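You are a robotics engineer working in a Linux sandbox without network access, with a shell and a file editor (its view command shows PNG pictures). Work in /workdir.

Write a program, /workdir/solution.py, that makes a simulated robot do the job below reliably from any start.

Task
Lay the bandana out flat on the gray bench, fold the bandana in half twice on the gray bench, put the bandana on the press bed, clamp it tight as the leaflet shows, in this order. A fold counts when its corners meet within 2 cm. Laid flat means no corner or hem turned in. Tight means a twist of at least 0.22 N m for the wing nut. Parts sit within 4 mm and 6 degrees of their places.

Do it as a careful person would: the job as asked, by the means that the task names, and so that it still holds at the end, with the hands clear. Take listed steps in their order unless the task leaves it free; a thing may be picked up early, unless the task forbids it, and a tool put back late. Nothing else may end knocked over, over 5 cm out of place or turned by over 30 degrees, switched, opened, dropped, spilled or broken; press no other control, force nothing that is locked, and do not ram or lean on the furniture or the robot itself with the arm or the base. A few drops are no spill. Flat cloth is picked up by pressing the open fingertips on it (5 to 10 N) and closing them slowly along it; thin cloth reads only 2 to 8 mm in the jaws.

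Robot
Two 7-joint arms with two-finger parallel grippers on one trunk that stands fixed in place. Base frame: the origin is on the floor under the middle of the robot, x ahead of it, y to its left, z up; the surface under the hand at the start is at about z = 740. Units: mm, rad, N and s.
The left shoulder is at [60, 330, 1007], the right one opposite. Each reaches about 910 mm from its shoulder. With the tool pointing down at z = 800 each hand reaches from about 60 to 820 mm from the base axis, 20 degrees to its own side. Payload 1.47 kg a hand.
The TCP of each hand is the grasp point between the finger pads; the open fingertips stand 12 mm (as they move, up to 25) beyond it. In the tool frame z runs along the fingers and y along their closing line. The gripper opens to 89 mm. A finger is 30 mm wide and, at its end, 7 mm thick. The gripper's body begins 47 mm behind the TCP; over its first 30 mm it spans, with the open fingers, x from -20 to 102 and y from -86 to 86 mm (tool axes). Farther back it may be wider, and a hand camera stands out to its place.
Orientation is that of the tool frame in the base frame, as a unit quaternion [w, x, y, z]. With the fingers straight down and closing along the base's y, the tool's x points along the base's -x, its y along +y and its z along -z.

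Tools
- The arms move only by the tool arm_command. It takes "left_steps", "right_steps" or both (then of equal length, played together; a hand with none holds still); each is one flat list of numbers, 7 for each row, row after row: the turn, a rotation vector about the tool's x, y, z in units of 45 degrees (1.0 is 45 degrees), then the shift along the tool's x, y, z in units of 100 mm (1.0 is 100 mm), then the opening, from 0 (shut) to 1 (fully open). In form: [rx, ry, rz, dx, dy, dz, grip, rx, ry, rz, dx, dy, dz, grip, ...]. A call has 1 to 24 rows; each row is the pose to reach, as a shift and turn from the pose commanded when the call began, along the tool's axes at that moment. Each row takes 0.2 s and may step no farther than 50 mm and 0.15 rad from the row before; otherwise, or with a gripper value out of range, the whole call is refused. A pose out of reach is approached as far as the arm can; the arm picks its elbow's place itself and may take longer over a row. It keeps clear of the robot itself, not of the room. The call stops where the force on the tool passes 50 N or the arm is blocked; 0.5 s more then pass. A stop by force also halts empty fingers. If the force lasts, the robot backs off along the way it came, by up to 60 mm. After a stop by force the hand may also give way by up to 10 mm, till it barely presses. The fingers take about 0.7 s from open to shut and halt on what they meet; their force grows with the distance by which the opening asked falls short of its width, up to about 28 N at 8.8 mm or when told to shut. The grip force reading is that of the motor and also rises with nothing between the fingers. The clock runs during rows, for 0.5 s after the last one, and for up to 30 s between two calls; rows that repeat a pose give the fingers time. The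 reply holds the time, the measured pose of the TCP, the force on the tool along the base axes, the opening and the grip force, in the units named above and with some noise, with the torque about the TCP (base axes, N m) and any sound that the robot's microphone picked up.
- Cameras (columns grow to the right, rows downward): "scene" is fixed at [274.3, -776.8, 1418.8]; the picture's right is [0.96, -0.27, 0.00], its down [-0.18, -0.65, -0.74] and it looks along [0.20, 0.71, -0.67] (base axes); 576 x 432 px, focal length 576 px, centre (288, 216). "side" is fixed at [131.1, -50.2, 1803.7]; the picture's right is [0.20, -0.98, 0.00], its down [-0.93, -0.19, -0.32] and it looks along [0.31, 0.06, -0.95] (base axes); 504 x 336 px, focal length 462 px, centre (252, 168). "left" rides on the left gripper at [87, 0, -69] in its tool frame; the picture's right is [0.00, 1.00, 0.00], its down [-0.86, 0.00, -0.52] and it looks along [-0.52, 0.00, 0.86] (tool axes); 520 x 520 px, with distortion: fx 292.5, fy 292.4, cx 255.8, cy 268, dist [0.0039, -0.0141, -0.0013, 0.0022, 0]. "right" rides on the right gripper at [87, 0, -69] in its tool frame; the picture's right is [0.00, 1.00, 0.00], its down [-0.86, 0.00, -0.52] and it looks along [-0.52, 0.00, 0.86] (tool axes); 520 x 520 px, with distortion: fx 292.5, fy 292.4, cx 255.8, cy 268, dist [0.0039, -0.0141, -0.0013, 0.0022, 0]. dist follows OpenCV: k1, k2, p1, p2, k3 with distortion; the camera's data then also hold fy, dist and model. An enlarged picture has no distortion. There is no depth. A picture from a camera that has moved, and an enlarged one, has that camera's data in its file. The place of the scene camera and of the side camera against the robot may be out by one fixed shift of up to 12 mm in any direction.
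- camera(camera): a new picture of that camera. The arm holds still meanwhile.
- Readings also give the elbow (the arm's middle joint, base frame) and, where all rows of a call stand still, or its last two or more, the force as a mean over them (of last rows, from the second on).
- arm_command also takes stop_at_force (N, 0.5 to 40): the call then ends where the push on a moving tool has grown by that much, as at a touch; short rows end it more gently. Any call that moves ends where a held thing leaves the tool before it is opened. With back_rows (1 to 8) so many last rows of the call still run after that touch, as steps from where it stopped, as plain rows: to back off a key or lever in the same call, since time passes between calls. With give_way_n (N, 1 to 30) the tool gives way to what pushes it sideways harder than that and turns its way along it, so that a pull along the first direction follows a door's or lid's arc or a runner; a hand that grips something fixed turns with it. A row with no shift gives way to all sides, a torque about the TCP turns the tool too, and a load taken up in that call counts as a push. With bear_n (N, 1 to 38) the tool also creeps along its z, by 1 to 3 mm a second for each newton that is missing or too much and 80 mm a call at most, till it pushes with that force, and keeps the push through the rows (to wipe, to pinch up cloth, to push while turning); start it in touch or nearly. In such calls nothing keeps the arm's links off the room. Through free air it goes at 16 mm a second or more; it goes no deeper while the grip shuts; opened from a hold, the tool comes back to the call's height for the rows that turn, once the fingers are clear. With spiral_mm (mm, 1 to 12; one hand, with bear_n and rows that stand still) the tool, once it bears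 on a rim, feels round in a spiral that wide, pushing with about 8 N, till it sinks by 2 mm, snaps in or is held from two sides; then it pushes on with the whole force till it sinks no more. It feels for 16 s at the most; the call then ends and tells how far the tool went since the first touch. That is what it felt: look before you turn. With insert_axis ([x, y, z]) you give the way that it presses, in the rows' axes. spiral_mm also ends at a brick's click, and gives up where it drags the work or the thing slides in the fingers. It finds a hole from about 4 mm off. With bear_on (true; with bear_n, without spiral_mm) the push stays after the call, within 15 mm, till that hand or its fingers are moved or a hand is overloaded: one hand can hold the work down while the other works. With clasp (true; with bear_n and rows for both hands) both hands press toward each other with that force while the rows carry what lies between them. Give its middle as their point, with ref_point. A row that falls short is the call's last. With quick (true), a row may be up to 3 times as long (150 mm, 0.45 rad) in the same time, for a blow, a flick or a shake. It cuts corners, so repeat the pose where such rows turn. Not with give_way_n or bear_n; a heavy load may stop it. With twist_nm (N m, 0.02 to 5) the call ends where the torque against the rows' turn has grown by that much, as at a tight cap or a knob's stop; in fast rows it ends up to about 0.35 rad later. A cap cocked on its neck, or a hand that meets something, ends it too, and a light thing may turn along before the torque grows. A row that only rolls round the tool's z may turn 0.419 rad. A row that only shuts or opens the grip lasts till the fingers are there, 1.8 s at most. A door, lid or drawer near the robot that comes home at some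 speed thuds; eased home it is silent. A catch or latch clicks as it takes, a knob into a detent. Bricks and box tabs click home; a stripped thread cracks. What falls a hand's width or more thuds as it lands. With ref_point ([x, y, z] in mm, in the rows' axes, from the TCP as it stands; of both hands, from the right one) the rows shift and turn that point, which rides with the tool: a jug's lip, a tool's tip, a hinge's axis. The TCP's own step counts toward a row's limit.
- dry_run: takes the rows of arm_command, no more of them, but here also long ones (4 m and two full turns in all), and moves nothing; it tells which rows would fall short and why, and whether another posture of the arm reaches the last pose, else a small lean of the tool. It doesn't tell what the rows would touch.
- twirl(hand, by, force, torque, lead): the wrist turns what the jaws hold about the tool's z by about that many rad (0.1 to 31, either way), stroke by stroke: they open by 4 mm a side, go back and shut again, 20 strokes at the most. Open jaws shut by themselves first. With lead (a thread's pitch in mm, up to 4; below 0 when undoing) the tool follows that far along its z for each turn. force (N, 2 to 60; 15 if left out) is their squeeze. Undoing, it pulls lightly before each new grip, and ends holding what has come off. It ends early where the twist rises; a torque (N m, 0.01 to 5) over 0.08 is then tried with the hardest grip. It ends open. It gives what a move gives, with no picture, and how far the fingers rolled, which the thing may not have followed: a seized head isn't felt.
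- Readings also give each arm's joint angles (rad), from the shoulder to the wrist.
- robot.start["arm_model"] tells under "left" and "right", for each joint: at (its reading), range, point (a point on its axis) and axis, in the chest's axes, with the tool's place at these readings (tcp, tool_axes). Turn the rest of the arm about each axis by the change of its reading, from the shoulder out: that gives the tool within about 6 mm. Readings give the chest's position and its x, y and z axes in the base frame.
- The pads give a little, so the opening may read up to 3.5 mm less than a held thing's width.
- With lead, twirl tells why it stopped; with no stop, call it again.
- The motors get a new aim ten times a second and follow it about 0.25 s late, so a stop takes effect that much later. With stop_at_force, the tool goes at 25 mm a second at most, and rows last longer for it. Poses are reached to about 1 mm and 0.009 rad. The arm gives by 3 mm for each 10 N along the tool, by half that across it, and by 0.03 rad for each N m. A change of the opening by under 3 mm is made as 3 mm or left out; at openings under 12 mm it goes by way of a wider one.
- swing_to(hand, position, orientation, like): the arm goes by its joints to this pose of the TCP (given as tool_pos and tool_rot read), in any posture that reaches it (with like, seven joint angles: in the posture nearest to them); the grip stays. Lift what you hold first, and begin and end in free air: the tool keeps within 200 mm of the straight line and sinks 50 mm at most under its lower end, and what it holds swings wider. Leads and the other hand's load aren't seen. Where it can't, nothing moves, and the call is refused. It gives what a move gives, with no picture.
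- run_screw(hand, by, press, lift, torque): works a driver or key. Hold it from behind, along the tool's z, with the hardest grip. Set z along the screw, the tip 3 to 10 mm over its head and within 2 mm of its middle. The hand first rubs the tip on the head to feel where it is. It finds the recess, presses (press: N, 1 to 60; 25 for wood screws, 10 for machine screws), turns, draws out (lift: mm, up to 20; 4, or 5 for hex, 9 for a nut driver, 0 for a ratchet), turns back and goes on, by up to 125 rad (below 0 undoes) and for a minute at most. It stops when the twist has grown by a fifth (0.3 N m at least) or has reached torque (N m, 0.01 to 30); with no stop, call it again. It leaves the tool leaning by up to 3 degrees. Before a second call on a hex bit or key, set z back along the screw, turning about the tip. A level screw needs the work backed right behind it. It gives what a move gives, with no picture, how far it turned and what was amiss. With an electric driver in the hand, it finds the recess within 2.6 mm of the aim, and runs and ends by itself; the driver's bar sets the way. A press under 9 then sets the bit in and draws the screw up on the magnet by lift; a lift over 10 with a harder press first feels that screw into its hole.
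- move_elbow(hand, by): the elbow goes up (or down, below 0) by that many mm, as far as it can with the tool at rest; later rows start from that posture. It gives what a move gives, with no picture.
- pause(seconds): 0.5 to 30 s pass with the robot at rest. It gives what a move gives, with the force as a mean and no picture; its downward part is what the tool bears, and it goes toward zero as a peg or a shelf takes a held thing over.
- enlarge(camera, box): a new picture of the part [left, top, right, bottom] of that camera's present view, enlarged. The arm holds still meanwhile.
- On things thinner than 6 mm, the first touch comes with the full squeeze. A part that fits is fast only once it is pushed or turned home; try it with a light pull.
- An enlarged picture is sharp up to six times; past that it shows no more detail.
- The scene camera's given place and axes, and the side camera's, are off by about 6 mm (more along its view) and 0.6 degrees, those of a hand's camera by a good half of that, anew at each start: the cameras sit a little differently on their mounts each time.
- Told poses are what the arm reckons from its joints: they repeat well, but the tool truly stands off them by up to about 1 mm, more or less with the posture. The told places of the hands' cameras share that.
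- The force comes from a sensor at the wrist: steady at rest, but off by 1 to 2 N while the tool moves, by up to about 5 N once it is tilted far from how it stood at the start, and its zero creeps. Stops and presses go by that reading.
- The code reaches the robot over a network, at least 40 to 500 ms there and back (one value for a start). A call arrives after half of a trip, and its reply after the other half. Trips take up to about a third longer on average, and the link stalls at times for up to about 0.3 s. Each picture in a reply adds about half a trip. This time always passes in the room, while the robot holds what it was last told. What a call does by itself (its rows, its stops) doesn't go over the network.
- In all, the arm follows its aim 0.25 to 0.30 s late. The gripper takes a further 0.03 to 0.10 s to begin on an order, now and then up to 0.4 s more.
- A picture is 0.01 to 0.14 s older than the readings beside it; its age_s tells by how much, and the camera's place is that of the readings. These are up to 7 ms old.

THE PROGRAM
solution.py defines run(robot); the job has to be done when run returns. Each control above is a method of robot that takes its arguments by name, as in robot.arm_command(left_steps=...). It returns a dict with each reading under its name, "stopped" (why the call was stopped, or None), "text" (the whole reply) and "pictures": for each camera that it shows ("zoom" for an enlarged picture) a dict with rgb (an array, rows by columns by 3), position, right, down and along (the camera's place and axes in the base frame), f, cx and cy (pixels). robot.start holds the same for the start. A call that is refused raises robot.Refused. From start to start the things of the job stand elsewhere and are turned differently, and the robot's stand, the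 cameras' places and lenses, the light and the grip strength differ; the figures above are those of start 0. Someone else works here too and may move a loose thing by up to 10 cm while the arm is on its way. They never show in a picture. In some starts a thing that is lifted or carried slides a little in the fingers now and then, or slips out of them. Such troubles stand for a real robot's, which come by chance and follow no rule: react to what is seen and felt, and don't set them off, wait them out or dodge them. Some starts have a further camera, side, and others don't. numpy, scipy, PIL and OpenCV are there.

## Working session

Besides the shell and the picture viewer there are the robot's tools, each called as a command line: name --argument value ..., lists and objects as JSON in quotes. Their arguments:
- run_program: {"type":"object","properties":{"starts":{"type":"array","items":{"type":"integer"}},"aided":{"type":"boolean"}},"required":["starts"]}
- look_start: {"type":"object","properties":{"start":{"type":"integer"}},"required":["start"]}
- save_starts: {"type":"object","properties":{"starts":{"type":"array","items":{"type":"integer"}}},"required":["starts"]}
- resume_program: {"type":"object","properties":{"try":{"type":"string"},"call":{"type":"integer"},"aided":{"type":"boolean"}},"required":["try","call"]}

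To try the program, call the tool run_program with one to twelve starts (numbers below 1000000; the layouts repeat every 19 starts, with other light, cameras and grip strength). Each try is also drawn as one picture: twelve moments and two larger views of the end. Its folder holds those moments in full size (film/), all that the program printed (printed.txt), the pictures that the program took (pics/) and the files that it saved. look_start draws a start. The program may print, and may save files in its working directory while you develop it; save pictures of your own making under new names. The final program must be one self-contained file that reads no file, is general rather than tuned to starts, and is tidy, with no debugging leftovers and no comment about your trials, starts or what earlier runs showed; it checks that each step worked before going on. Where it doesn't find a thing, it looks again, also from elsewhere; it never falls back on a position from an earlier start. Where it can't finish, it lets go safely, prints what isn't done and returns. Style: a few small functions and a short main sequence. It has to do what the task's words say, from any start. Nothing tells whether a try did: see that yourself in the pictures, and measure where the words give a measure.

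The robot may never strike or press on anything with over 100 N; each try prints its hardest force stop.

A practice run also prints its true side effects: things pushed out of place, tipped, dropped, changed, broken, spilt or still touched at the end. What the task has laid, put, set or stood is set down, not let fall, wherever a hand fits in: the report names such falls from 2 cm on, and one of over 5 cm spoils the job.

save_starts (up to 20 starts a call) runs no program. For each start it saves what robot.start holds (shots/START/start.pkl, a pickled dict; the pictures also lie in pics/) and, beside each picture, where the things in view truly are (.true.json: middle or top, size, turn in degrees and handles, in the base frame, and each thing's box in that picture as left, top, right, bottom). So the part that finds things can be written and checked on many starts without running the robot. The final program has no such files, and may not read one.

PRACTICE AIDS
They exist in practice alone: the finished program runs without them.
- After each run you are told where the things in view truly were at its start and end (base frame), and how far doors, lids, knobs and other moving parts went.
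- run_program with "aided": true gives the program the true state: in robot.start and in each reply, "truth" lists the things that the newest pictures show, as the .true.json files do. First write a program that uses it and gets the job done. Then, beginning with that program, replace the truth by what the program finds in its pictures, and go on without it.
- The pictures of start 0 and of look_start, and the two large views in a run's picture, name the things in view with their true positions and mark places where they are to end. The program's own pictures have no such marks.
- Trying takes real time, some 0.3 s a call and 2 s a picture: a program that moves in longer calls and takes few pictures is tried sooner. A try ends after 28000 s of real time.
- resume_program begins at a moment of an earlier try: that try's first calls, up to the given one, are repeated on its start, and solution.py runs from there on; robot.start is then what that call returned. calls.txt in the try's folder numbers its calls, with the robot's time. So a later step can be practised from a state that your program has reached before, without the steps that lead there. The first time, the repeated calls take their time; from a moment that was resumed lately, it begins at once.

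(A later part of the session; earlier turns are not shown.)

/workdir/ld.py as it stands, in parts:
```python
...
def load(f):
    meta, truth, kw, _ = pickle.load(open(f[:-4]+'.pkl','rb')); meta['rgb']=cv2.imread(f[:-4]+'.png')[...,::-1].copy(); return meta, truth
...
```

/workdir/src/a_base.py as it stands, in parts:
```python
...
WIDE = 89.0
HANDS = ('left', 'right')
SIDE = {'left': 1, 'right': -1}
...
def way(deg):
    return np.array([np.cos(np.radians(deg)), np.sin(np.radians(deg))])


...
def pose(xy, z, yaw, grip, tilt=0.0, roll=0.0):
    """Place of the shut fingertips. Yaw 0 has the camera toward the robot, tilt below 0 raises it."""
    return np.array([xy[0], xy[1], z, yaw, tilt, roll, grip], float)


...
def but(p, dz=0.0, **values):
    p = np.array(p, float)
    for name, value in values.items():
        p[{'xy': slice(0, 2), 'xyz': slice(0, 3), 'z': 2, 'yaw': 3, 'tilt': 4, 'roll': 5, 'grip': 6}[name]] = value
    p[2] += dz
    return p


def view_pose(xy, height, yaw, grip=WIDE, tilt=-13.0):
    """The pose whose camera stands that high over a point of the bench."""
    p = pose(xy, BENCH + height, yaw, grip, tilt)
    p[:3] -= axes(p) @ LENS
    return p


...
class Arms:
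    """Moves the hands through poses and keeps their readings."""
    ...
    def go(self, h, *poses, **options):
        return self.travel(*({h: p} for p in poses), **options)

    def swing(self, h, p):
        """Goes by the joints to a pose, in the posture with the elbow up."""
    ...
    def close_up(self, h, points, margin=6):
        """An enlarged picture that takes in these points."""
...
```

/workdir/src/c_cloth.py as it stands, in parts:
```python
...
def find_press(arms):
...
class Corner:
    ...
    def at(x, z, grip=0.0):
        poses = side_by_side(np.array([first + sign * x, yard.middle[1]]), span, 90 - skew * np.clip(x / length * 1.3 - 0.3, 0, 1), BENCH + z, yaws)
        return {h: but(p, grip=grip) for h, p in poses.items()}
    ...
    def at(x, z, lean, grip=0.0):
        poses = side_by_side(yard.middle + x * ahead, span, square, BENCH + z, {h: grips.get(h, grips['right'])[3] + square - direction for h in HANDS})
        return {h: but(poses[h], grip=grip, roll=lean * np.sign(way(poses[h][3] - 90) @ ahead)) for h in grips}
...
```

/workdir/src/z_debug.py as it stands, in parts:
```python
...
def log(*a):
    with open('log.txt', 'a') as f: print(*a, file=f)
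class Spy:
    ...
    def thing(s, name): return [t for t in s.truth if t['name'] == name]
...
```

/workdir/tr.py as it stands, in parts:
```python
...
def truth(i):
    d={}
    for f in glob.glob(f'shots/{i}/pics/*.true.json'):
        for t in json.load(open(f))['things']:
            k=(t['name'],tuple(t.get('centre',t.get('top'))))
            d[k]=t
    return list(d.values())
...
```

```bash
cd /workdir && cat src/z_debug.py | cut -c1-220 && cat e.py && cat e_full.py && cat mk.sh show.sh sum.sh
```

```text
# ---- debug layer
import time as _t, pickle as _pk, traceback as _tb
np.set_printoptions(precision=1, suppress=True, linewidth=200)
def log(*a):
    with open('log.txt', 'a') as f: print(*a, file=f)
class Spy:
    def __init__(s, r): s.r = r; s.start = r.start; s.Refused = r.Refused; s.n = 0; s.truth = r.start.get('truth') or []; s.t0 = _t.time()
    def __getattr__(s, name):
        def call(**kw):
            try: r = getattr(s.r, name)(**kw)
            except s.r.Refused as e:
                log('REFUSED', name, e); raise
            s.n += 1
            hs = [h for h in HANDS if h + '_steps' in kw or kw.get('hand') == h]
            if r.get('pictures'):
                s.truth = r.get('truth') or []
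                p = list(r['pictures'].values())[0]
                ok, jpg = cv2.imencode('.png', p['rgb'])
                _pk.dump(({**p, 'rgb': None}, s.truth, kw, jpg.tobytes() if False else None), open('p%03d.pkl' % s.n, 'wb'))
                cv2.imwrite('p%03d.png' % s.n, p['rgb'][..., ::-1])
                c = s.thing('bandana')
                log(s.n, 'pic', kw['camera'][0], *([np.int32(c[0]['own_corners']).tolist(), c[0]['lies_open'], c[0]['top_z']] if c and DEBUG_CLOTH else []))
            elif 'clock' in r:
                extra = [l for l in r['text'].split('\n') if not l.startswith(('left_', 'right_', 'chest', 'clock', 'left joints', 'right joints'))]
                opt = {k: v for k, v in kw.items() if k not in ('left_steps', 'right_steps', 'position', 'orientation', 'like', 'hand')}
                log(s.n, name[:5], r['clock'], '%ds' % (_t.time() - s.t0), opt or '', *[f"{h[0]}{r[h+'_tool_pos']} F{r[h+'_wrist_force']} T{r[h+'_torque'][2]} w{r[h+'_width']} q{np.round(r[h+'_joint angles'],1)[[2,6]]}" 
            return r
        return call
    def thing(s, name): return [t for t in s.truth if t['name'] == name]
DEBUG_CLOTH = True
def dump(name, img): cv2.imwrite(name + '.png', np.clip(img, 0, 255).astype(np.uint8)[..., ::-1])
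def show_cloth(yard, outline, found=(), grips=None, tag='c'):
    plan, spy = yard.plan, yard.arms.robot
    im = np.ascontiguousarray(plan.rgb.clip(0, 255).astype(np.uint8)); px = lambda p: tuple(np.int32(np.round((np.array(p[:2]) - plan.origin) * plan.scale)).tolist())
    for p in outline[::3]: cv2.circle(im, px(p), 0, (0, 0, 255), -1)
    for c in found:
        cv2.circle(im, px(c.xy), 5, (0, 255, 0), 1); cv2.putText(im, '%.1f' % c.score, px(c.xy - 22 * c.inward - [12, -4]), 0, 0.6, (0, 255, 0), 2)
    for h, p in (grips or {}).items(): cv2.line(im, px(p[:2] - 15 * way(p[3])), px(p[:2] + 15 * way(p[3])), (255, 0, 255), 3); cv2.putText(im, h[0], px(p[:2] - 40 * way(p[3])), 0, 0.7, (255, 0, 255), 2)
    t = spy.thing('bandana')
    for k, p in enumerate(t[0]['own_corners'] if t else []):
        q = plan.picture.on_level(plan.picture.pixel(p), plan.z)
        cv2.circle(im, px(q), 3, (255, 0, 0), -1); cv2.putText(im, str(k), px(q + [5, 5]), 0, 0.5, (255, 0, 0), 1)
    cv2.putText(im, '%s %.2f' % (getattr(yard, 'how', ''), area(outline) / CLOTH ** 2), (400, 560), 0, 1, (255, 255, 0), 2); yard.how = ''; dump('%s%03d' % (tag, spy.n), im[70:-70, 70:-70])
    _pk.dump((outline, t), open('%s%03d.pkl' % (tag, spy.n), 'wb'))
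MODEL = {'left': {'at': [1.24826, -0.57561, -0.84317, 2.17608, -0.42534, 1.38771, -2.56773], 'range': [[-3.05433, 3.05433], [-2.02458, 2.05949], [-3.05433, 3.05433], [-0.05236, 3.15905], [-3.05433, 3.05433], [-1.65806, 3
def run(robot):
    if 'arm_model' not in robot.start: robot.start['arm_model'] = MODEL
    try: job(Spy(robot))
    except Exception: log(_tb.format_exc()); print('exception, see log')
def resumed(robot):
    arms = Arms(robot)
    p = arms.at['left']; cam = p[:3] + axes(p) @ LENS
    press = np.array([cam[0] + 15, cam[1] - 310])
    yard = Yard(arms, press); log('press', press)
    return arms, yard
def corner_log(tag, spy):
    t = spy.thing('bandana')
    if t:
        c = np.array(t[0]['own_corners']); d = np.linalg.norm(c[:, None] - c[None], axis=2)
        log('CORNERS', tag, np.int32(c).tolist(), 'd01 %.0f d23 %.0f d03 %.0f d12 %.0f max %.0f top %.0f' % (d[0, 1], d[2, 3], d[0, 3], d[1, 2], d.max(), t[0]['top_z']))
def frame(outline):
    middle, length, width, angle = box_of(outline); along = way(nearest(angle, 0)); out = np.array([-along[1], along[0]])
    side = (outline[abs((outline - middle) @ along) < 35] - middle) @ out
    ends = (outline[abs((outline - middle) @ out) < 55] - middle) @ along
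    middle = middle + along * (np.median(ends[ends > 0]) + np.median(ends[ends < 0])) / 2
    return middle + out * np.median(side[side > 0]), middle + out * np.median(side[side < 0]), along, out
def fold2(yard, outline, lift=70, o=64, mid=40, hover=5, inset=12):
    arms = yard.arms
    hem, spine, along, out = frame(outline)
    g = pose(spine + out * 16, BENCH, nearest(heading(out), -270), 52)
    l = pose(hem - out * inset, BENCH + hover, nearest(heading(out), 270), o)
    rise = lambda w: np.interp(w, [0, 24, 44, 60, 76, 89], [0, 0.5, 2.5, 5, 9, 13])
    arms.travel({'left': but(l, xy=hem + out * 60, dz=150)}); pinch(arms, {'right': g}, hem)
    arms.go('left', but(l, dz=60), but(l, dz=-rise(o)), step=20)
    r = but(arms.at['right'], grip=0)
    arms.play([{'left': but(l, grip=w, dz=-rise(w), xy=l[:2] - out * 12 * k), 'right': but(r, dz=k * lift)} for k, w in zip(np.linspace(0, 1, 10), np.linspace(o, mid, 10))])
    arms.picture('left', (106, 100, 406, 400)); corner_log('cone', arms.robot)
    arms.play([{'left': but(l, grip=w, dz=-rise(w), xy=l[:2] - out * 12)} for w in np.r_[np.linspace(mid, 0, 6), 0]])
    log('RESULT', arms.width, arms.gap({})); arms.picture('left', (106, 100, 406, 400)); corner_log('shut', arms.robot)
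    span = norm(hem - spine) - 16 - inset - 2
    def at(x, z, lean, grip=0.0):
        poses = side_by_side(yard.middle + [x, 0], span, 90, BENCH + z, {h: 270 * SIDE[h] for h in HANDS})
        return {h: but(poses[h], grip=grip, roll=lean * np.sign(way(poses[h][3] - 90)[0])) for h in HANDS}
    arms.travel({h: but(arms.at[h], z=BENCH + 100, grip=0) for h in HANDS}, at(-40, 190, 0), at(-150, 185, 0), step=25)
    log('held', arms.width); arms.picture('left', (106, 100, 406, 400)); corner_log('hang', arms.robot)
    arms.travel(at(-150, 160, 10), at(-150, 140, 20), at(-130, 123, 25), at(-45, 45, 25), at(20, 18, 25), at(50, 10, 25), step=28)
    arms.travel(at(50, 10, 25, 24), at(50, 10, 25, 24), at(50, 10, 25, 24), at(90, 65, 25, 24), at(90, 130, 0, 24), step=28)
def job(robot):
    arms, yard = resumed(robot)
    outline = yard.look(); corner_log('before', robot)
    fold2(yard, outline)
    outline = yard.look(); corner_log('after', robot); is_flat(outline)
    middle = box_of(outline)[0]
    arms.go('left', pose(middle + [0, 40], BENCH + 60, 270, WIDE, 20)); arms.picture('left', (76, 0, 436, 360))
def job(robot):
    arms = Arms(robot)
    for h in HANDS: arms.swing(h, pose((420, 300 * SIDE[h]), 1050, 180 * SIDE[h], WIDE))
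    press, ang = find_press(arms); log('press', press, ang)
    yard = Yard(arms, press)
    outline = lay_flat(yard)
    if area(outline) < 0.85 * CLOTH ** 2: return
    fold(yard, outline, 0)
    outline = yard.look(); is_flat(outline)
    fold(yard, outline, 90, single=press[0] > 460)
    outline = yard.look(); is_flat(outline); show_cloth(yard, outline)
cd /workdir; cat src/*.py ${1:-e.py} > solution.py; python3 -m py_compile solution.py && date
#!/bin/bash
# show.sh cols size pattern [nth-last batch]
cd /workdir; n=$(ls runs | cut -d_ -f1 | sort -u | tail -${4:-1} | head -1)
python3 mont.py v/a.png $1 $2 $(for d in $(ls -dv runs/${n}_*); do ls -v $d/$3.png; done)
#!/bin/bash
# sum.sh regex [nth-last]: one line per start
cd /workdir; n=$(ls runs | cut -d_ -f1 | sort -u | tail -${2:-1} | head -1)
for d in $(ls -dv runs/${n}_*); do echo "${d#runs/}: $(grep -E "$1" $d/log.txt | cut -c1-${W:-60} | tr '\n' ';')"; done
```

```bash
cd /workdir && ls runs | head -50 && ls runs/001*/pics runs/002*/pics | head -80 && cat tr.py ld.py mont.py && python3 -c "
import json
d=json.load(open('shots/0/pics/000_side.true.json')) if __import__('os').path.exists('shots/0/pics/000_side.true.json') else None
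print(d)
"; ls shots/0 shots/0/* pics | head -30; nproc
```

```text
002_start0
003_start0
004_start0
005_start0
005_start1
005_start2
005_start3
006_start0
006_start1
006_start2
006_start3
007_start0
007_start10
007_start12
007_start4
007_start5
007_start8
008_start0
008_start1
008_start2
008_start3
008_start4
008_start5
009_start0
009_start1
009_start11
009_start2
009_start4
009_start6
009_start7
009_start9
010_start0
010_start1
010_start11
010_start2
010_start7
010_start9
011_start0
011_start1
011_start11
011_start13
011_start16
011_start2
011_start5
011_start7
012_start5
013_start1
014_start5
015_start1
016_start5
runs/002_start0/pics:
000_left.json
000_left.png
000_right.json
000_right.png
000_scene.json
000_scene.png
000_side.json
000_side.png
001_side.json
001_side.png
002_zoom.json
002_zoom.png
import json,glob
def truth(i):
    d={}
    for f in glob.glob(f'shots/{i}/pics/*.true.json'):
        for t in json.load(open(f))['things']:
            k=(t['name'],tuple(t.get('centre',t.get('top'))))
            d[k]=t
    return list(d.values())
if __name__=='__main__':
  for i in range(19):
    print('---',i)
    for t in sorted(truth(i),key=lambda t:t['name']):
        if t['name']=='bandana': print('  bandana',t['centre'],t['top_z'],t['lies_open'])
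        elif t['name'] in('steel washer','stop collar','pressure puck','wing nut'): print('  ',t['name'][-6:],[int(x) for x in t['centre']],t['yaw'] if t['name']=='wing nut' else '',t['tilt'] or '',end=';')
        else: print('  ',t['name'],[int(x) for x in t.get('centre',t.get('top'))],[int(x) for x in t['size']],int(t['yaw']),end=';')
    print()
import pickle, cv2, numpy as np, glob, re, os
def load(f):
    meta, truth, kw, _ = pickle.load(open(f[:-4]+'.pkl','rb')); meta['rgb']=cv2.imread(f[:-4]+'.png')[...,::-1].copy(); return meta, truth
def press_of(d):
    return np.array([float(v) for v in re.search(r'press \[(.*?)\]',open(d+'/log.txt').read())[1].split()[:2]])
import sys,glob,cv2,numpy as np,os
# usage: mont.py out cols size files...
out,cols,size=sys.argv[1],int(sys.argv[2]),int(sys.argv[3])
ims=[]
for f in sys.argv[4:]:
    im=cv2.imread(f)
    if im is None: continue
    k=size/max(im.shape[:2]); im=cv2.resize(im,None,fx=k,fy=k,interpolation=cv2.INTER_AREA if k<1 else cv2.INTER_CUBIC)
    cv2.putText(im,os.path.basename(f)[:-4],(4,16),0,0.5,(0,255,0),1,cv2.LINE_AA); ims.append(im)
H=max(i.shape[0] for i in ims); W=max(i.shape[1] for i in ims)
rows=(len(ims)+cols-1)//cols
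c=np.zeros((rows*H,cols*W,3),np.uint8)
for k,im in enumerate(ims): c[k//cols*H:k//cols*H+im.shape[0],k%cols*W:k%cols*W+im.shape[1]]=im
cv2.imwrite(out,c)
{'time_s': 0.0, 'things': [{'name': 'bandana', 'centre': [508.0, 29.0, 767.0], 'corners': [[457.0, -38.0, 747.0], [565.0, -64.0, 741.0], [570.0, 66.0, 784.0], [420.0, 99.0, 741.0]], 'top_z': 814.0, 'own_corners': [[420.0, 99.0, 741.0], [506.0, 31.0, 741.0], [565.0, -64.0, 741.0], [513.0, 75.0, 779.0]], 'lies_open': 0.17, 'box': [216, 123, 293, 187]}, {'name': 'gray bench', 'top': [618.0, -10.0, 740.0], 'size': [1370.0, 810.0], 'yaw': -90.0}, {'name': 'press bed', 'top': [433.0, -335.0, 756.0], 'size': [220.0, 230.0], 'yaw': -90.0}, {'name': 'diamond resist plate', 'centre': [438.0, 283.0, 770.0], 'size': [128.0, 306.0, 28.0], 'yaw': -85.0, 'tilt': 0, 'foot_top_z': [756.0, 783.0], 'box': [117, 100, 169, 222]}, {'name': 'pressure puck', 'centre': [319.0, 211.0, 757.0], 'size': [38.0, 38.0, 18.0], 'yaw': -85.0, 'tilt': 0, 'foot_top_z': [748.0, 766.0], 'box': [150, 203, 167, 221]}, {'name': 'clamp bar', 'centre': [425.0, 417.0, 762.0], 'size': [28.0, 312.0, 16.0], 'yaw': -85.0, 'tilt': 0, 'foot_top_z': [754.0, 770.0], 'box': [66, 115, 104, 216]}, {'name': 'stop collar', 'centre': [347.0, 345.0, 757.0], 'size': [22.0, 22.0, 6.0], 'yaw': -85.0, 'tilt': 0, 'foot_top_z': [754.0, 760.0], 'box': [103, 185, 113, 194]}, {'name': 'steel washer', 'centre': [528.0, 230.0, 757.0], 'size': [24.0, 24.0, 2.0], 'yaw': -85.0, 'tilt': 0, 'foot_top_z': [756.0, 758.0], 'box': [169, 125, 179, 134]}, {'name': 'stop collar', 'centre': [516.0, 360.0, 757.0], 'size': [22.0, 22.0, 6.0], 'yaw': -85.0, 'tilt': 0, 'foot_top_z': [754.0, 760.0], 'box': [118, 120, 127, 128]}, {'name': 'steel washer', 'centre': [587.0, 236.0, 757.0], 'size': [24.0, 24.0, 2.0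], 'yaw': -85.0, 'tilt': 0, 'foot_top_z': [756.0, 758.0], 'box': [173, 103, 183, 112]}, {'name': 'wing nut', 'centre': [244.0, 289.0, 748.0], 'size': [39.0, 16.0, 21.0], 'yaw': 0.0, 'tilt': 90, 'foot_top_z': [735.0, 760.0], 'box': [113, 229, 124, 246]}, {'name': 'wing nut', 'centre': [663.0, 260.0, 748.0], 'size': [39.0, 16.0, 21.0], 'yaw': 60.0, 'tilt': 90, 'foot_top_z': [740.0, 756.0], 'box': [172, 75, 185, 86]}, {'name': 'press parts board', 'centre': [434.0, 317.0, 750.0], 'size': [250.0, 360.0, 20.0], 'yaw': -85.0, 'tilt': 0, 'foot_top_z': [740.0, 760.0], 'box': [63, 93, 193, 238]}, {'name': 'shibori press', 'centre': [433.0, -335.0, 782.0], 'size': [230.0, 320.0, 85.0], 'yaw': -90.0, 'tilt': 0, 'foot_top_z': [740.0, 825.0], 'box': [339, 152, 453, 293]}, {'name': 'press leaflet', 'centre': [770.0, -76.0, 873.0], 'size': [420.0, 193.0, 265.0], 'yaw': -75.0, 'tilt': 0, 'foot_top_z': [740.0, 1005.0], 'box': [226, 0, 418, 107]}]}
shots/0/start.pkl

pics:

shots/0:
pics
start.pkl

shots/0/pics:
000_left.json
000_left.png
000_left.true.json
000_right.json
000_right.png
000_right.true.json
000_scene.json
000_scene.png
000_scene.true.json
000_side.json
000_side.png
000_side.true.json
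2ls: cannot access 'runs/001*/pics': No such file or directory
```

View /workdir/start0/pics/000_scene.png

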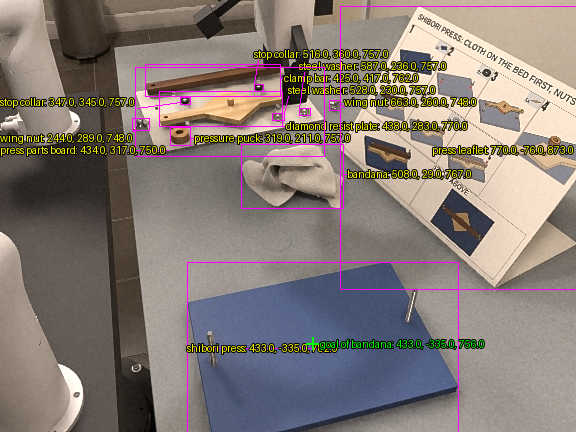

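```bash
cd /workdir && ls runs/002_start0/pics runs/003_start0/pics | grep png | tr '\n' ' '; python3 mont.py v/a.png 4 400 $(ls runs/002_start0/pics/0{01,02,03,04,05,06,07,08,09,1}*.png 2>/dev/null | head -16); python3 tr.py | cut -c1-700 | head -12
```

```text
000_left.png 000_right.png 000_scene.png 000_side.png 001_side.png 002_zoom.png 000_left.png 000_right.png 000_scene.png 000_side.png 001_side.png 002_zoom.png 003_zoom.png 004_zoom.png 005_zoom.png 006_zoom.png 007_zoom.png 008_zoom.png 009_zoom.png 010_zoom.png --- 0
  bandana [508.0, 29.0, 767.0] 814.0 0.17
   clamp bar [425, 417, 762] [28, 312, 16] -85;   diamond resist plate [438, 283, 770] [128, 306, 28] -85;   gray bench [618, -10, 740] [1370, 810] -90;   press bed [433, -335, 756] [220, 230] -90;   press leaflet [770, -76, 873] [420, 193, 265] -75;   press parts board [434, 317, 750] [250, 360, 20] -85;   e puck [319, 211, 757]  ;   shibori press [433, -335, 782] [230, 320, 85] -90;   washer [528, 230, 757]  ;   washer [587, 236, 757]  ;   collar [347, 345, 757]  ;   collar [516, 360, 757]  ;   ng nut [244, 289, 748] 0.0 90;   ng nut [663, 260, 748] 60.0 90;
--- 1
  bandana [399.0, 95.0, 760.0] 814.0 0.18
   clamp bar [433, 515, 762] [28, 312, 16] -90;   diamond resist plate [433, 380, 770] [128, 306, 28] -90;   gray bench [618, 90, 740] [1370, 810] -90;   press bed [433, -235, 756] [220, 230] -90;   press leaflet [747, 51, 873] [420, 193, 265] -89;   press parts board [433, 415, 750] [250, 360, 20] -90;   e puck [308, 320, 757]  ;   shibori press [433, -235, 782] [230, 320, 85] -90;   washer [518, 320, 757]  ;   washer [578, 320, 757]  ;   collar [348, 450, 757]  ;   collar [518, 450, 757]  ;   ng nut [255, 393, 756] 98.0 90;   ng nut [672, 339, 748] 33.0 90;
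--- 2
  bandana [485.0, 126.0, 765.0] 812.0 0.17
   clamp bar [486, 560, 762] [28, 312, 16] -92;   diamond resist plate [481, 426, 770] [128, 306, 28] -92;   gray bench [668, 140, 740] [1370, 810] -90;   press bed [483, -185, 756] [220, 230] -90;   press leaflet [794, 74, 873] [420, 193, 265] -82;   press parts board [482, 461, 750] [250, 360, 20] -92;   e puck [353, 371, 757]  ;   shibori press [483, -185, 782] [230, 320, 85] -90;   washer [563, 362, 757]  ;   washer [623, 360, 757]  ;   collar [399, 499, 757]  ;   collar [568, 492, 757]  ;   ng nut [291, 386, 748] 6.0 90;   ng nut [678, 574, 748] 21.0 90;
--- 3
  bandana [487.0, 83.0, 767.0] 817.0 0.16
   clamp bar [515, 496, 757] [28, 312, 16] 103;   diamond resist plate [483, 330, 770] [128, 306, 28] -90;   gray bench [668, 40, 740] [1370, 810] -90;   press bed [483, -285, 756] [220, 230] -90;   press leaflet [792, -1, 873] [420, 193, 265] -82;   press parts board [483, 365, 750] [250, 360, 20] -90;   e puck [358, 270, 757]  ;   shibori press [483, -285, 782] [230, 320, 85] -90;   washer [568, 270, 757]  ;   washer [628, 270, 757]  ;   collar [398, 400, 757]  ;   collar [568, 400, 757]  ;   ng nut [308, 307, 756] 86.0 90;   ng nut [765, 291, 748] 41.0 90;
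```

View /workdir/v/a.png

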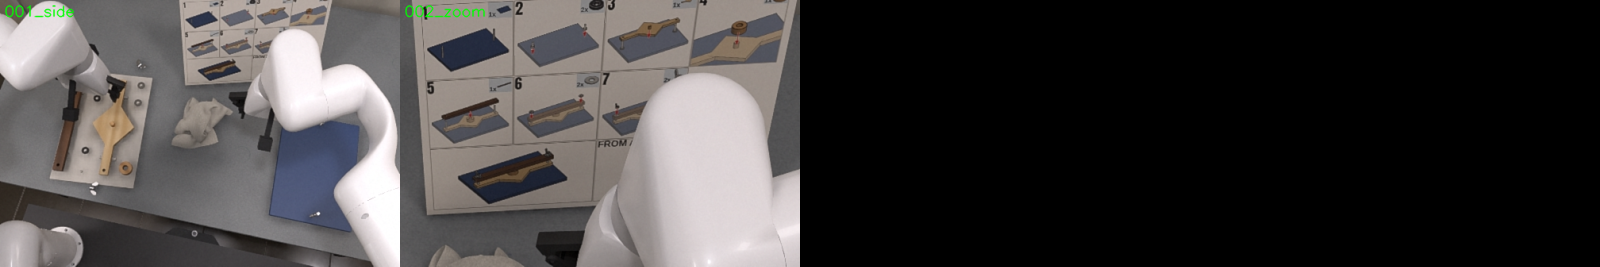

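```bash
cd /workdir && python3 mont.py v/a.png 3 520 runs/003_start0/pics/00[2-9]_zoom.png runs/003_start0/pics/010_zoom.png; ls runs/004_start0/pics | grep png | tr '\n' ' '
```

```text
000_left.png 000_right.png 000_scene.png 000_side.png 002_right.png 003_zoom.png 007_right.png 011_scene.png 015_scene.png 017_scene.png 018_left.png 019_right.png 020_side.png 
```

View /workdir/v/a.png

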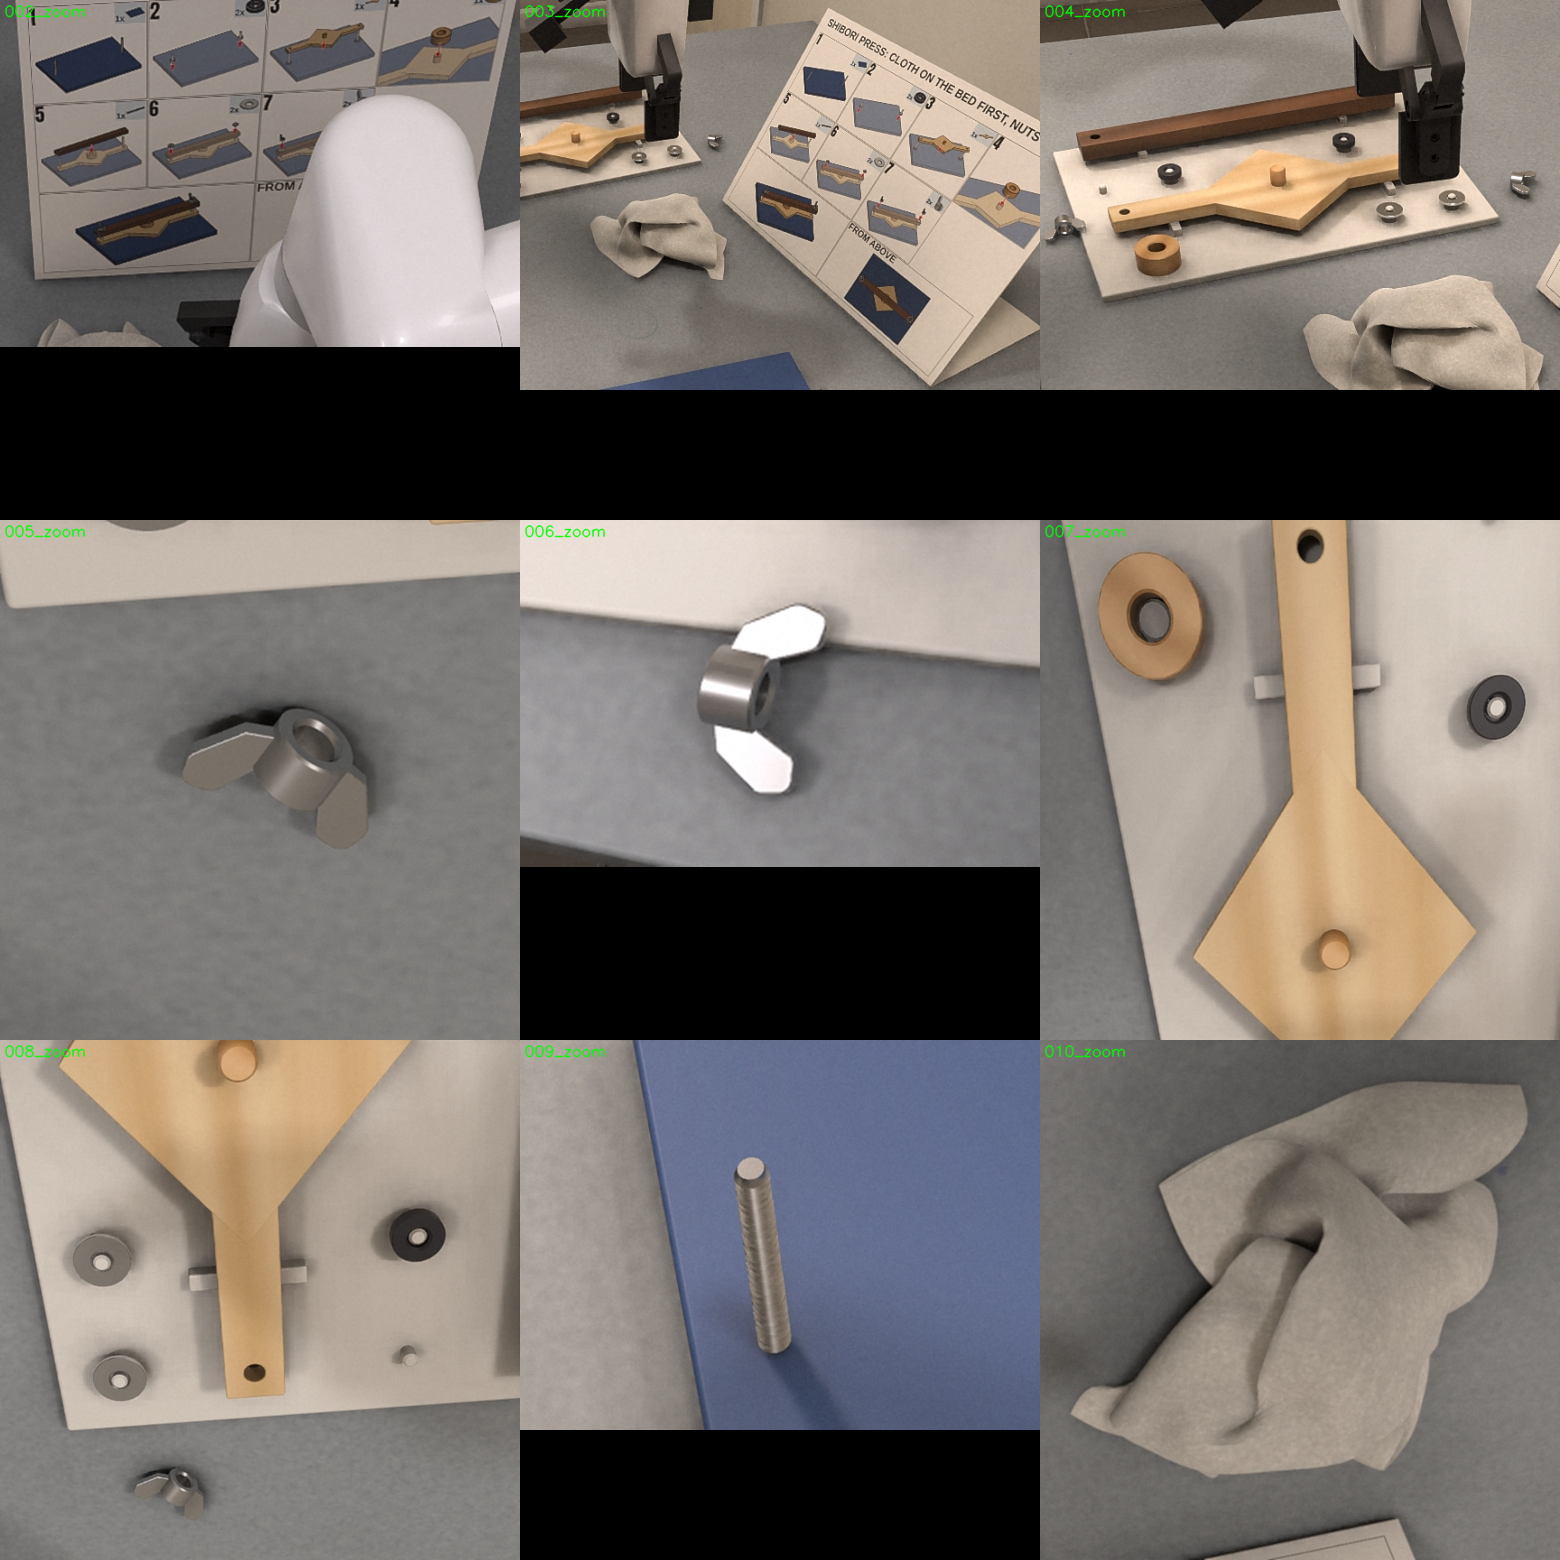

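```bash
cd /workdir
python3 - <<'E'
from tr import truth
import numpy as np
for i in range(19):
    T=truth(i); g=lambda n:[t for t in T if t['name']==n]
    p=g('shibori press')[0]['centre'] if g('shibori press') else [0,0]
    b=g('press parts board')[0]; c=np.array(b['centre'])
    f=lambda t:'(%d,%d,%d|%d,%d)'%(t['centre'][0]-p[0],t['centre'][1]-p[1]-650,t['centre'][2],t['yaw'],t['tilt'])
    print(i,[int(v) for v in p[:2]],'B',f(b),'N',*[f(t) for t in g('wing nut')],'U',*[f(t) for t in g('pressure puck')],'P',*[f(t) for t in g('diamond resist plate')],'R',*[f(t) for t in g('clamp bar')], len(g('stop collar')),len(g('steel washer')))
E
```

```text
0 [433, -335] B (1,2,750|-85,0) N (-189,-26,748|0,90) (230,-55,748|60,90) U (-114,-104,757|-85,0) P (5,-32,770|-85,0) R (-8,102,762|-85,0) 2 2
1 [433, -235] B (0,0,750|-90,0) N (-178,-22,756|98,90) (239,-76,748|33,90) U (-125,-95,757|-90,0) P (0,-35,770|-90,0) R (0,100,762|-90,0) 2 2
2 [483, -185] B (-1,-4,750|-92,0) N (-192,-79,748|6,90) (195,109,748|21,90) U (-130,-94,757|-92,0) P (-2,-39,770|-92,0) R (3,95,762|-92,0) 2 2
3 [483, -285] B (0,0,750|-90,0) N (-175,-58,756|86,90) (282,-74,748|41,90) U (-125,-95,757|-90,0) P (0,-35,770|-90,0) R (32,131,757|103,5) 2 2
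4 [433, -235] B (-18,18,750|-89,0) N (-167,49,758|-89,0) (214,-143,748|115,90) U (-140,-80,757|-89,0) P (-17,-17,770|-89,0) R (-74,110,762|91,0) 2 2
5 [433, -185] B (4,11,750|-88,0) N (-188,-98,748|103,90) (202,-47,750|-99,0) U (-117,-88,757|-88,0) P (6,-24,770|-88,0) R (1,111,762|-88,0) 2 2
6 [433, -235] B (-14,18,750|-93,0) N (-192,-45,756|150,90) (216,-73,748|-70,90) U (-143,-71,757|-93,0) P (-16,-17,770|-93,0) R (-9,118,762|-93,0) 2 2
7 [483, -235] B (16,30,750|-87,0) N (-133,57,758|-87,0) (264,65,748|-149,90) U (-103,-71,757|-87,0) P (18,-5,770|-87,0) R (11,130,762|-87,0) 2 2
8 [533, -135] B (-4,10,750|-91,0) N (-185,18,756|-107,90) (230,9,748|-79,90) U (-179,-123,754|96,17) P (-5,-25,770|-91,0) R (-2,110,762|-91,0) 2 2
9 [433, -185] B (-23,-4,750|-87,0) N (-191,-8,756|141,90) (210,-60,748|-73,90) U (-142,-106,757|-87,0) P (-21,-39,770|-87,0) R (-43,130,756|87,6) 2 2
10 [433, -335] B (-12,12,750|-88,0) N (-161,41,758|-88,0) (255,40,748|-116,90) U (-132,-88,757|-88,0) P (-10,-23,770|-88,0) R (-16,112,762|-88,0) 2 2
11 [533, -285] B (-17,4,750|-87,0) N (-167,32,758|-87,0) (277,34,748|-92,90) U (-138,-97,757|-87,0) P (-16,-31,770|-87,0) R (-22,104,762|-87,0) 2 2
12 [533, -185] B (-14,15,750|-96,0) N (-177,23,756|75,90) (295,-82,748|114,90) U (4,-121,755|-99,19) P (27,3,770|89,7) R (-3,115,762|-96,0) 2 2
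13 [533, -285] B (5,-19,750|-94,0) N (-175,96,750|-94,148) (295,31,748|145,90) U (-127,-104,757|-94,0) P (2,-54,770|-94,0) R (13,80,762|-94,0) 2 2
14 [483, -335] B (25,31,750|-89,0) N (-188,-2,748|72,90) (163,-157,748|-136,90) U (-164,-59,754|-1,17) P (26,-4,770|-89,0) R (24,131,762|-89,0) 2 2
15 [483, -285] B (-10,-5,750|-88,0) N (-187,-36,756|-3,90) (211,33,748|102,90) U (-132,-103,757|-88,0) P (-9,-40,770|-88,0) R (-12,95,762|-88,0) 2 2
16 [433, -235] B (9,33,750|-85,0) N (-180,-42,750|104,0) (263,31,748|151,90) U (-107,-73,757|-85,0) P (12,-2,770|-85,0) R (0,133,762|-85,0) 2 2
17 [533, -285] B (-5,-25,750|-91,0) N (-119,135,748|-174,90) (279,-54,748|-14,90) U (-132,-118,757|-91,0) P (-6,-60,770|-91,0) R (-3,75,762|-91,0) 2 2
18 [433, -285] B (-18,14,750|-92,0) N (-64,-122,748|-28,91) (273,116,748|56,90) U (-147,-76,757|-92,0) P (-20,-21,770|-92,0) R (-14,114,762|-92,0) 2 2
```

```bash
cd /workdir && cp e.py e_fold2.py && cat > e.py <<'E'
def over(xy, z, yaw): return pose(np.asarray(xy)[:2] + 87 * way(yaw), z + 160 - 94, yaw, WIDE)
def square(xy, z, half): return [[xy[0] + a * half, xy[1] + b * half, z] for a in (-1, 1) for b in (-1, 1)]
def job(robot):
    arms = Arms(robot)
    for h in HANDS: arms.swing(h, pose((420, 300 * SIDE[h]), 1050, 180 * SIDE[h], WIDE))
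    press, ang = find_press(arms); log('press', press, ang, robot.thing('shibori press'))
    press = np.array(robot.thing('shibori press')[0]['centre'][:2])
    for s in (-1, 1):
        for yaw in (-90, -270):
            xy = press + [140 * s, 0]
            arms.go('right', but(over(xy, 825, yaw), dz=20), over(xy, 825, yaw)); arms.close_up('right', square(xy, 825, 26), 0); log('stud', xy, yaw, arms.at['right'], over(xy, 825, yaw))
    things = {}
    for dx, dy in ((-140, -80), (-140, 80), (30, 80), (30, -80), (210, -80), (210, 80)):
        xy = press + [dx, 650 + dy]
        yaw = 180 if dx > 100 else 270
        arms.go('left', view_pose(xy, 330, yaw)); arms.close_up('left', square(xy, 750, 120), 0); log('tile', xy, arms.at['left'])
        for t in robot.truth:
            if 'centre' in t: things[t['name'], tuple(t['centre'])] = t
    spots = []
    for t in things.values():
        c = np.array(t['centre'])
        if t['name'] in ('stop collar', 'steel washer', 'pressure puck', 'wing nut'): spots.append((t['name'], c[:2], t['foot_top_z'][1]))
        if t['name'] in ('clamp bar', 'diamond resist plate'):
            for s in (-1, 0, 1) if 'plate' in t['name'] else (-1, 1): spots.append((t['name'], c[:2] + s * 140 * way(t['yaw'] + 90), 770 if s else 783))
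    for name, xy, z in sorted(spots, key=lambda s: s[1][0]):
        yaw = 270 if xy[0] < 650 else 180
        arms.go('left', but(arms.at['left'], z=max(arms.at['left'][2], 830)), over(xy, z, yaw)); arms.close_up('left', square(xy, z, 28), 0); log('part', robot.n, name, xy, z, arms.at['left'])
E
./mk.sh
```

```text
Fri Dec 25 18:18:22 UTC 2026
```

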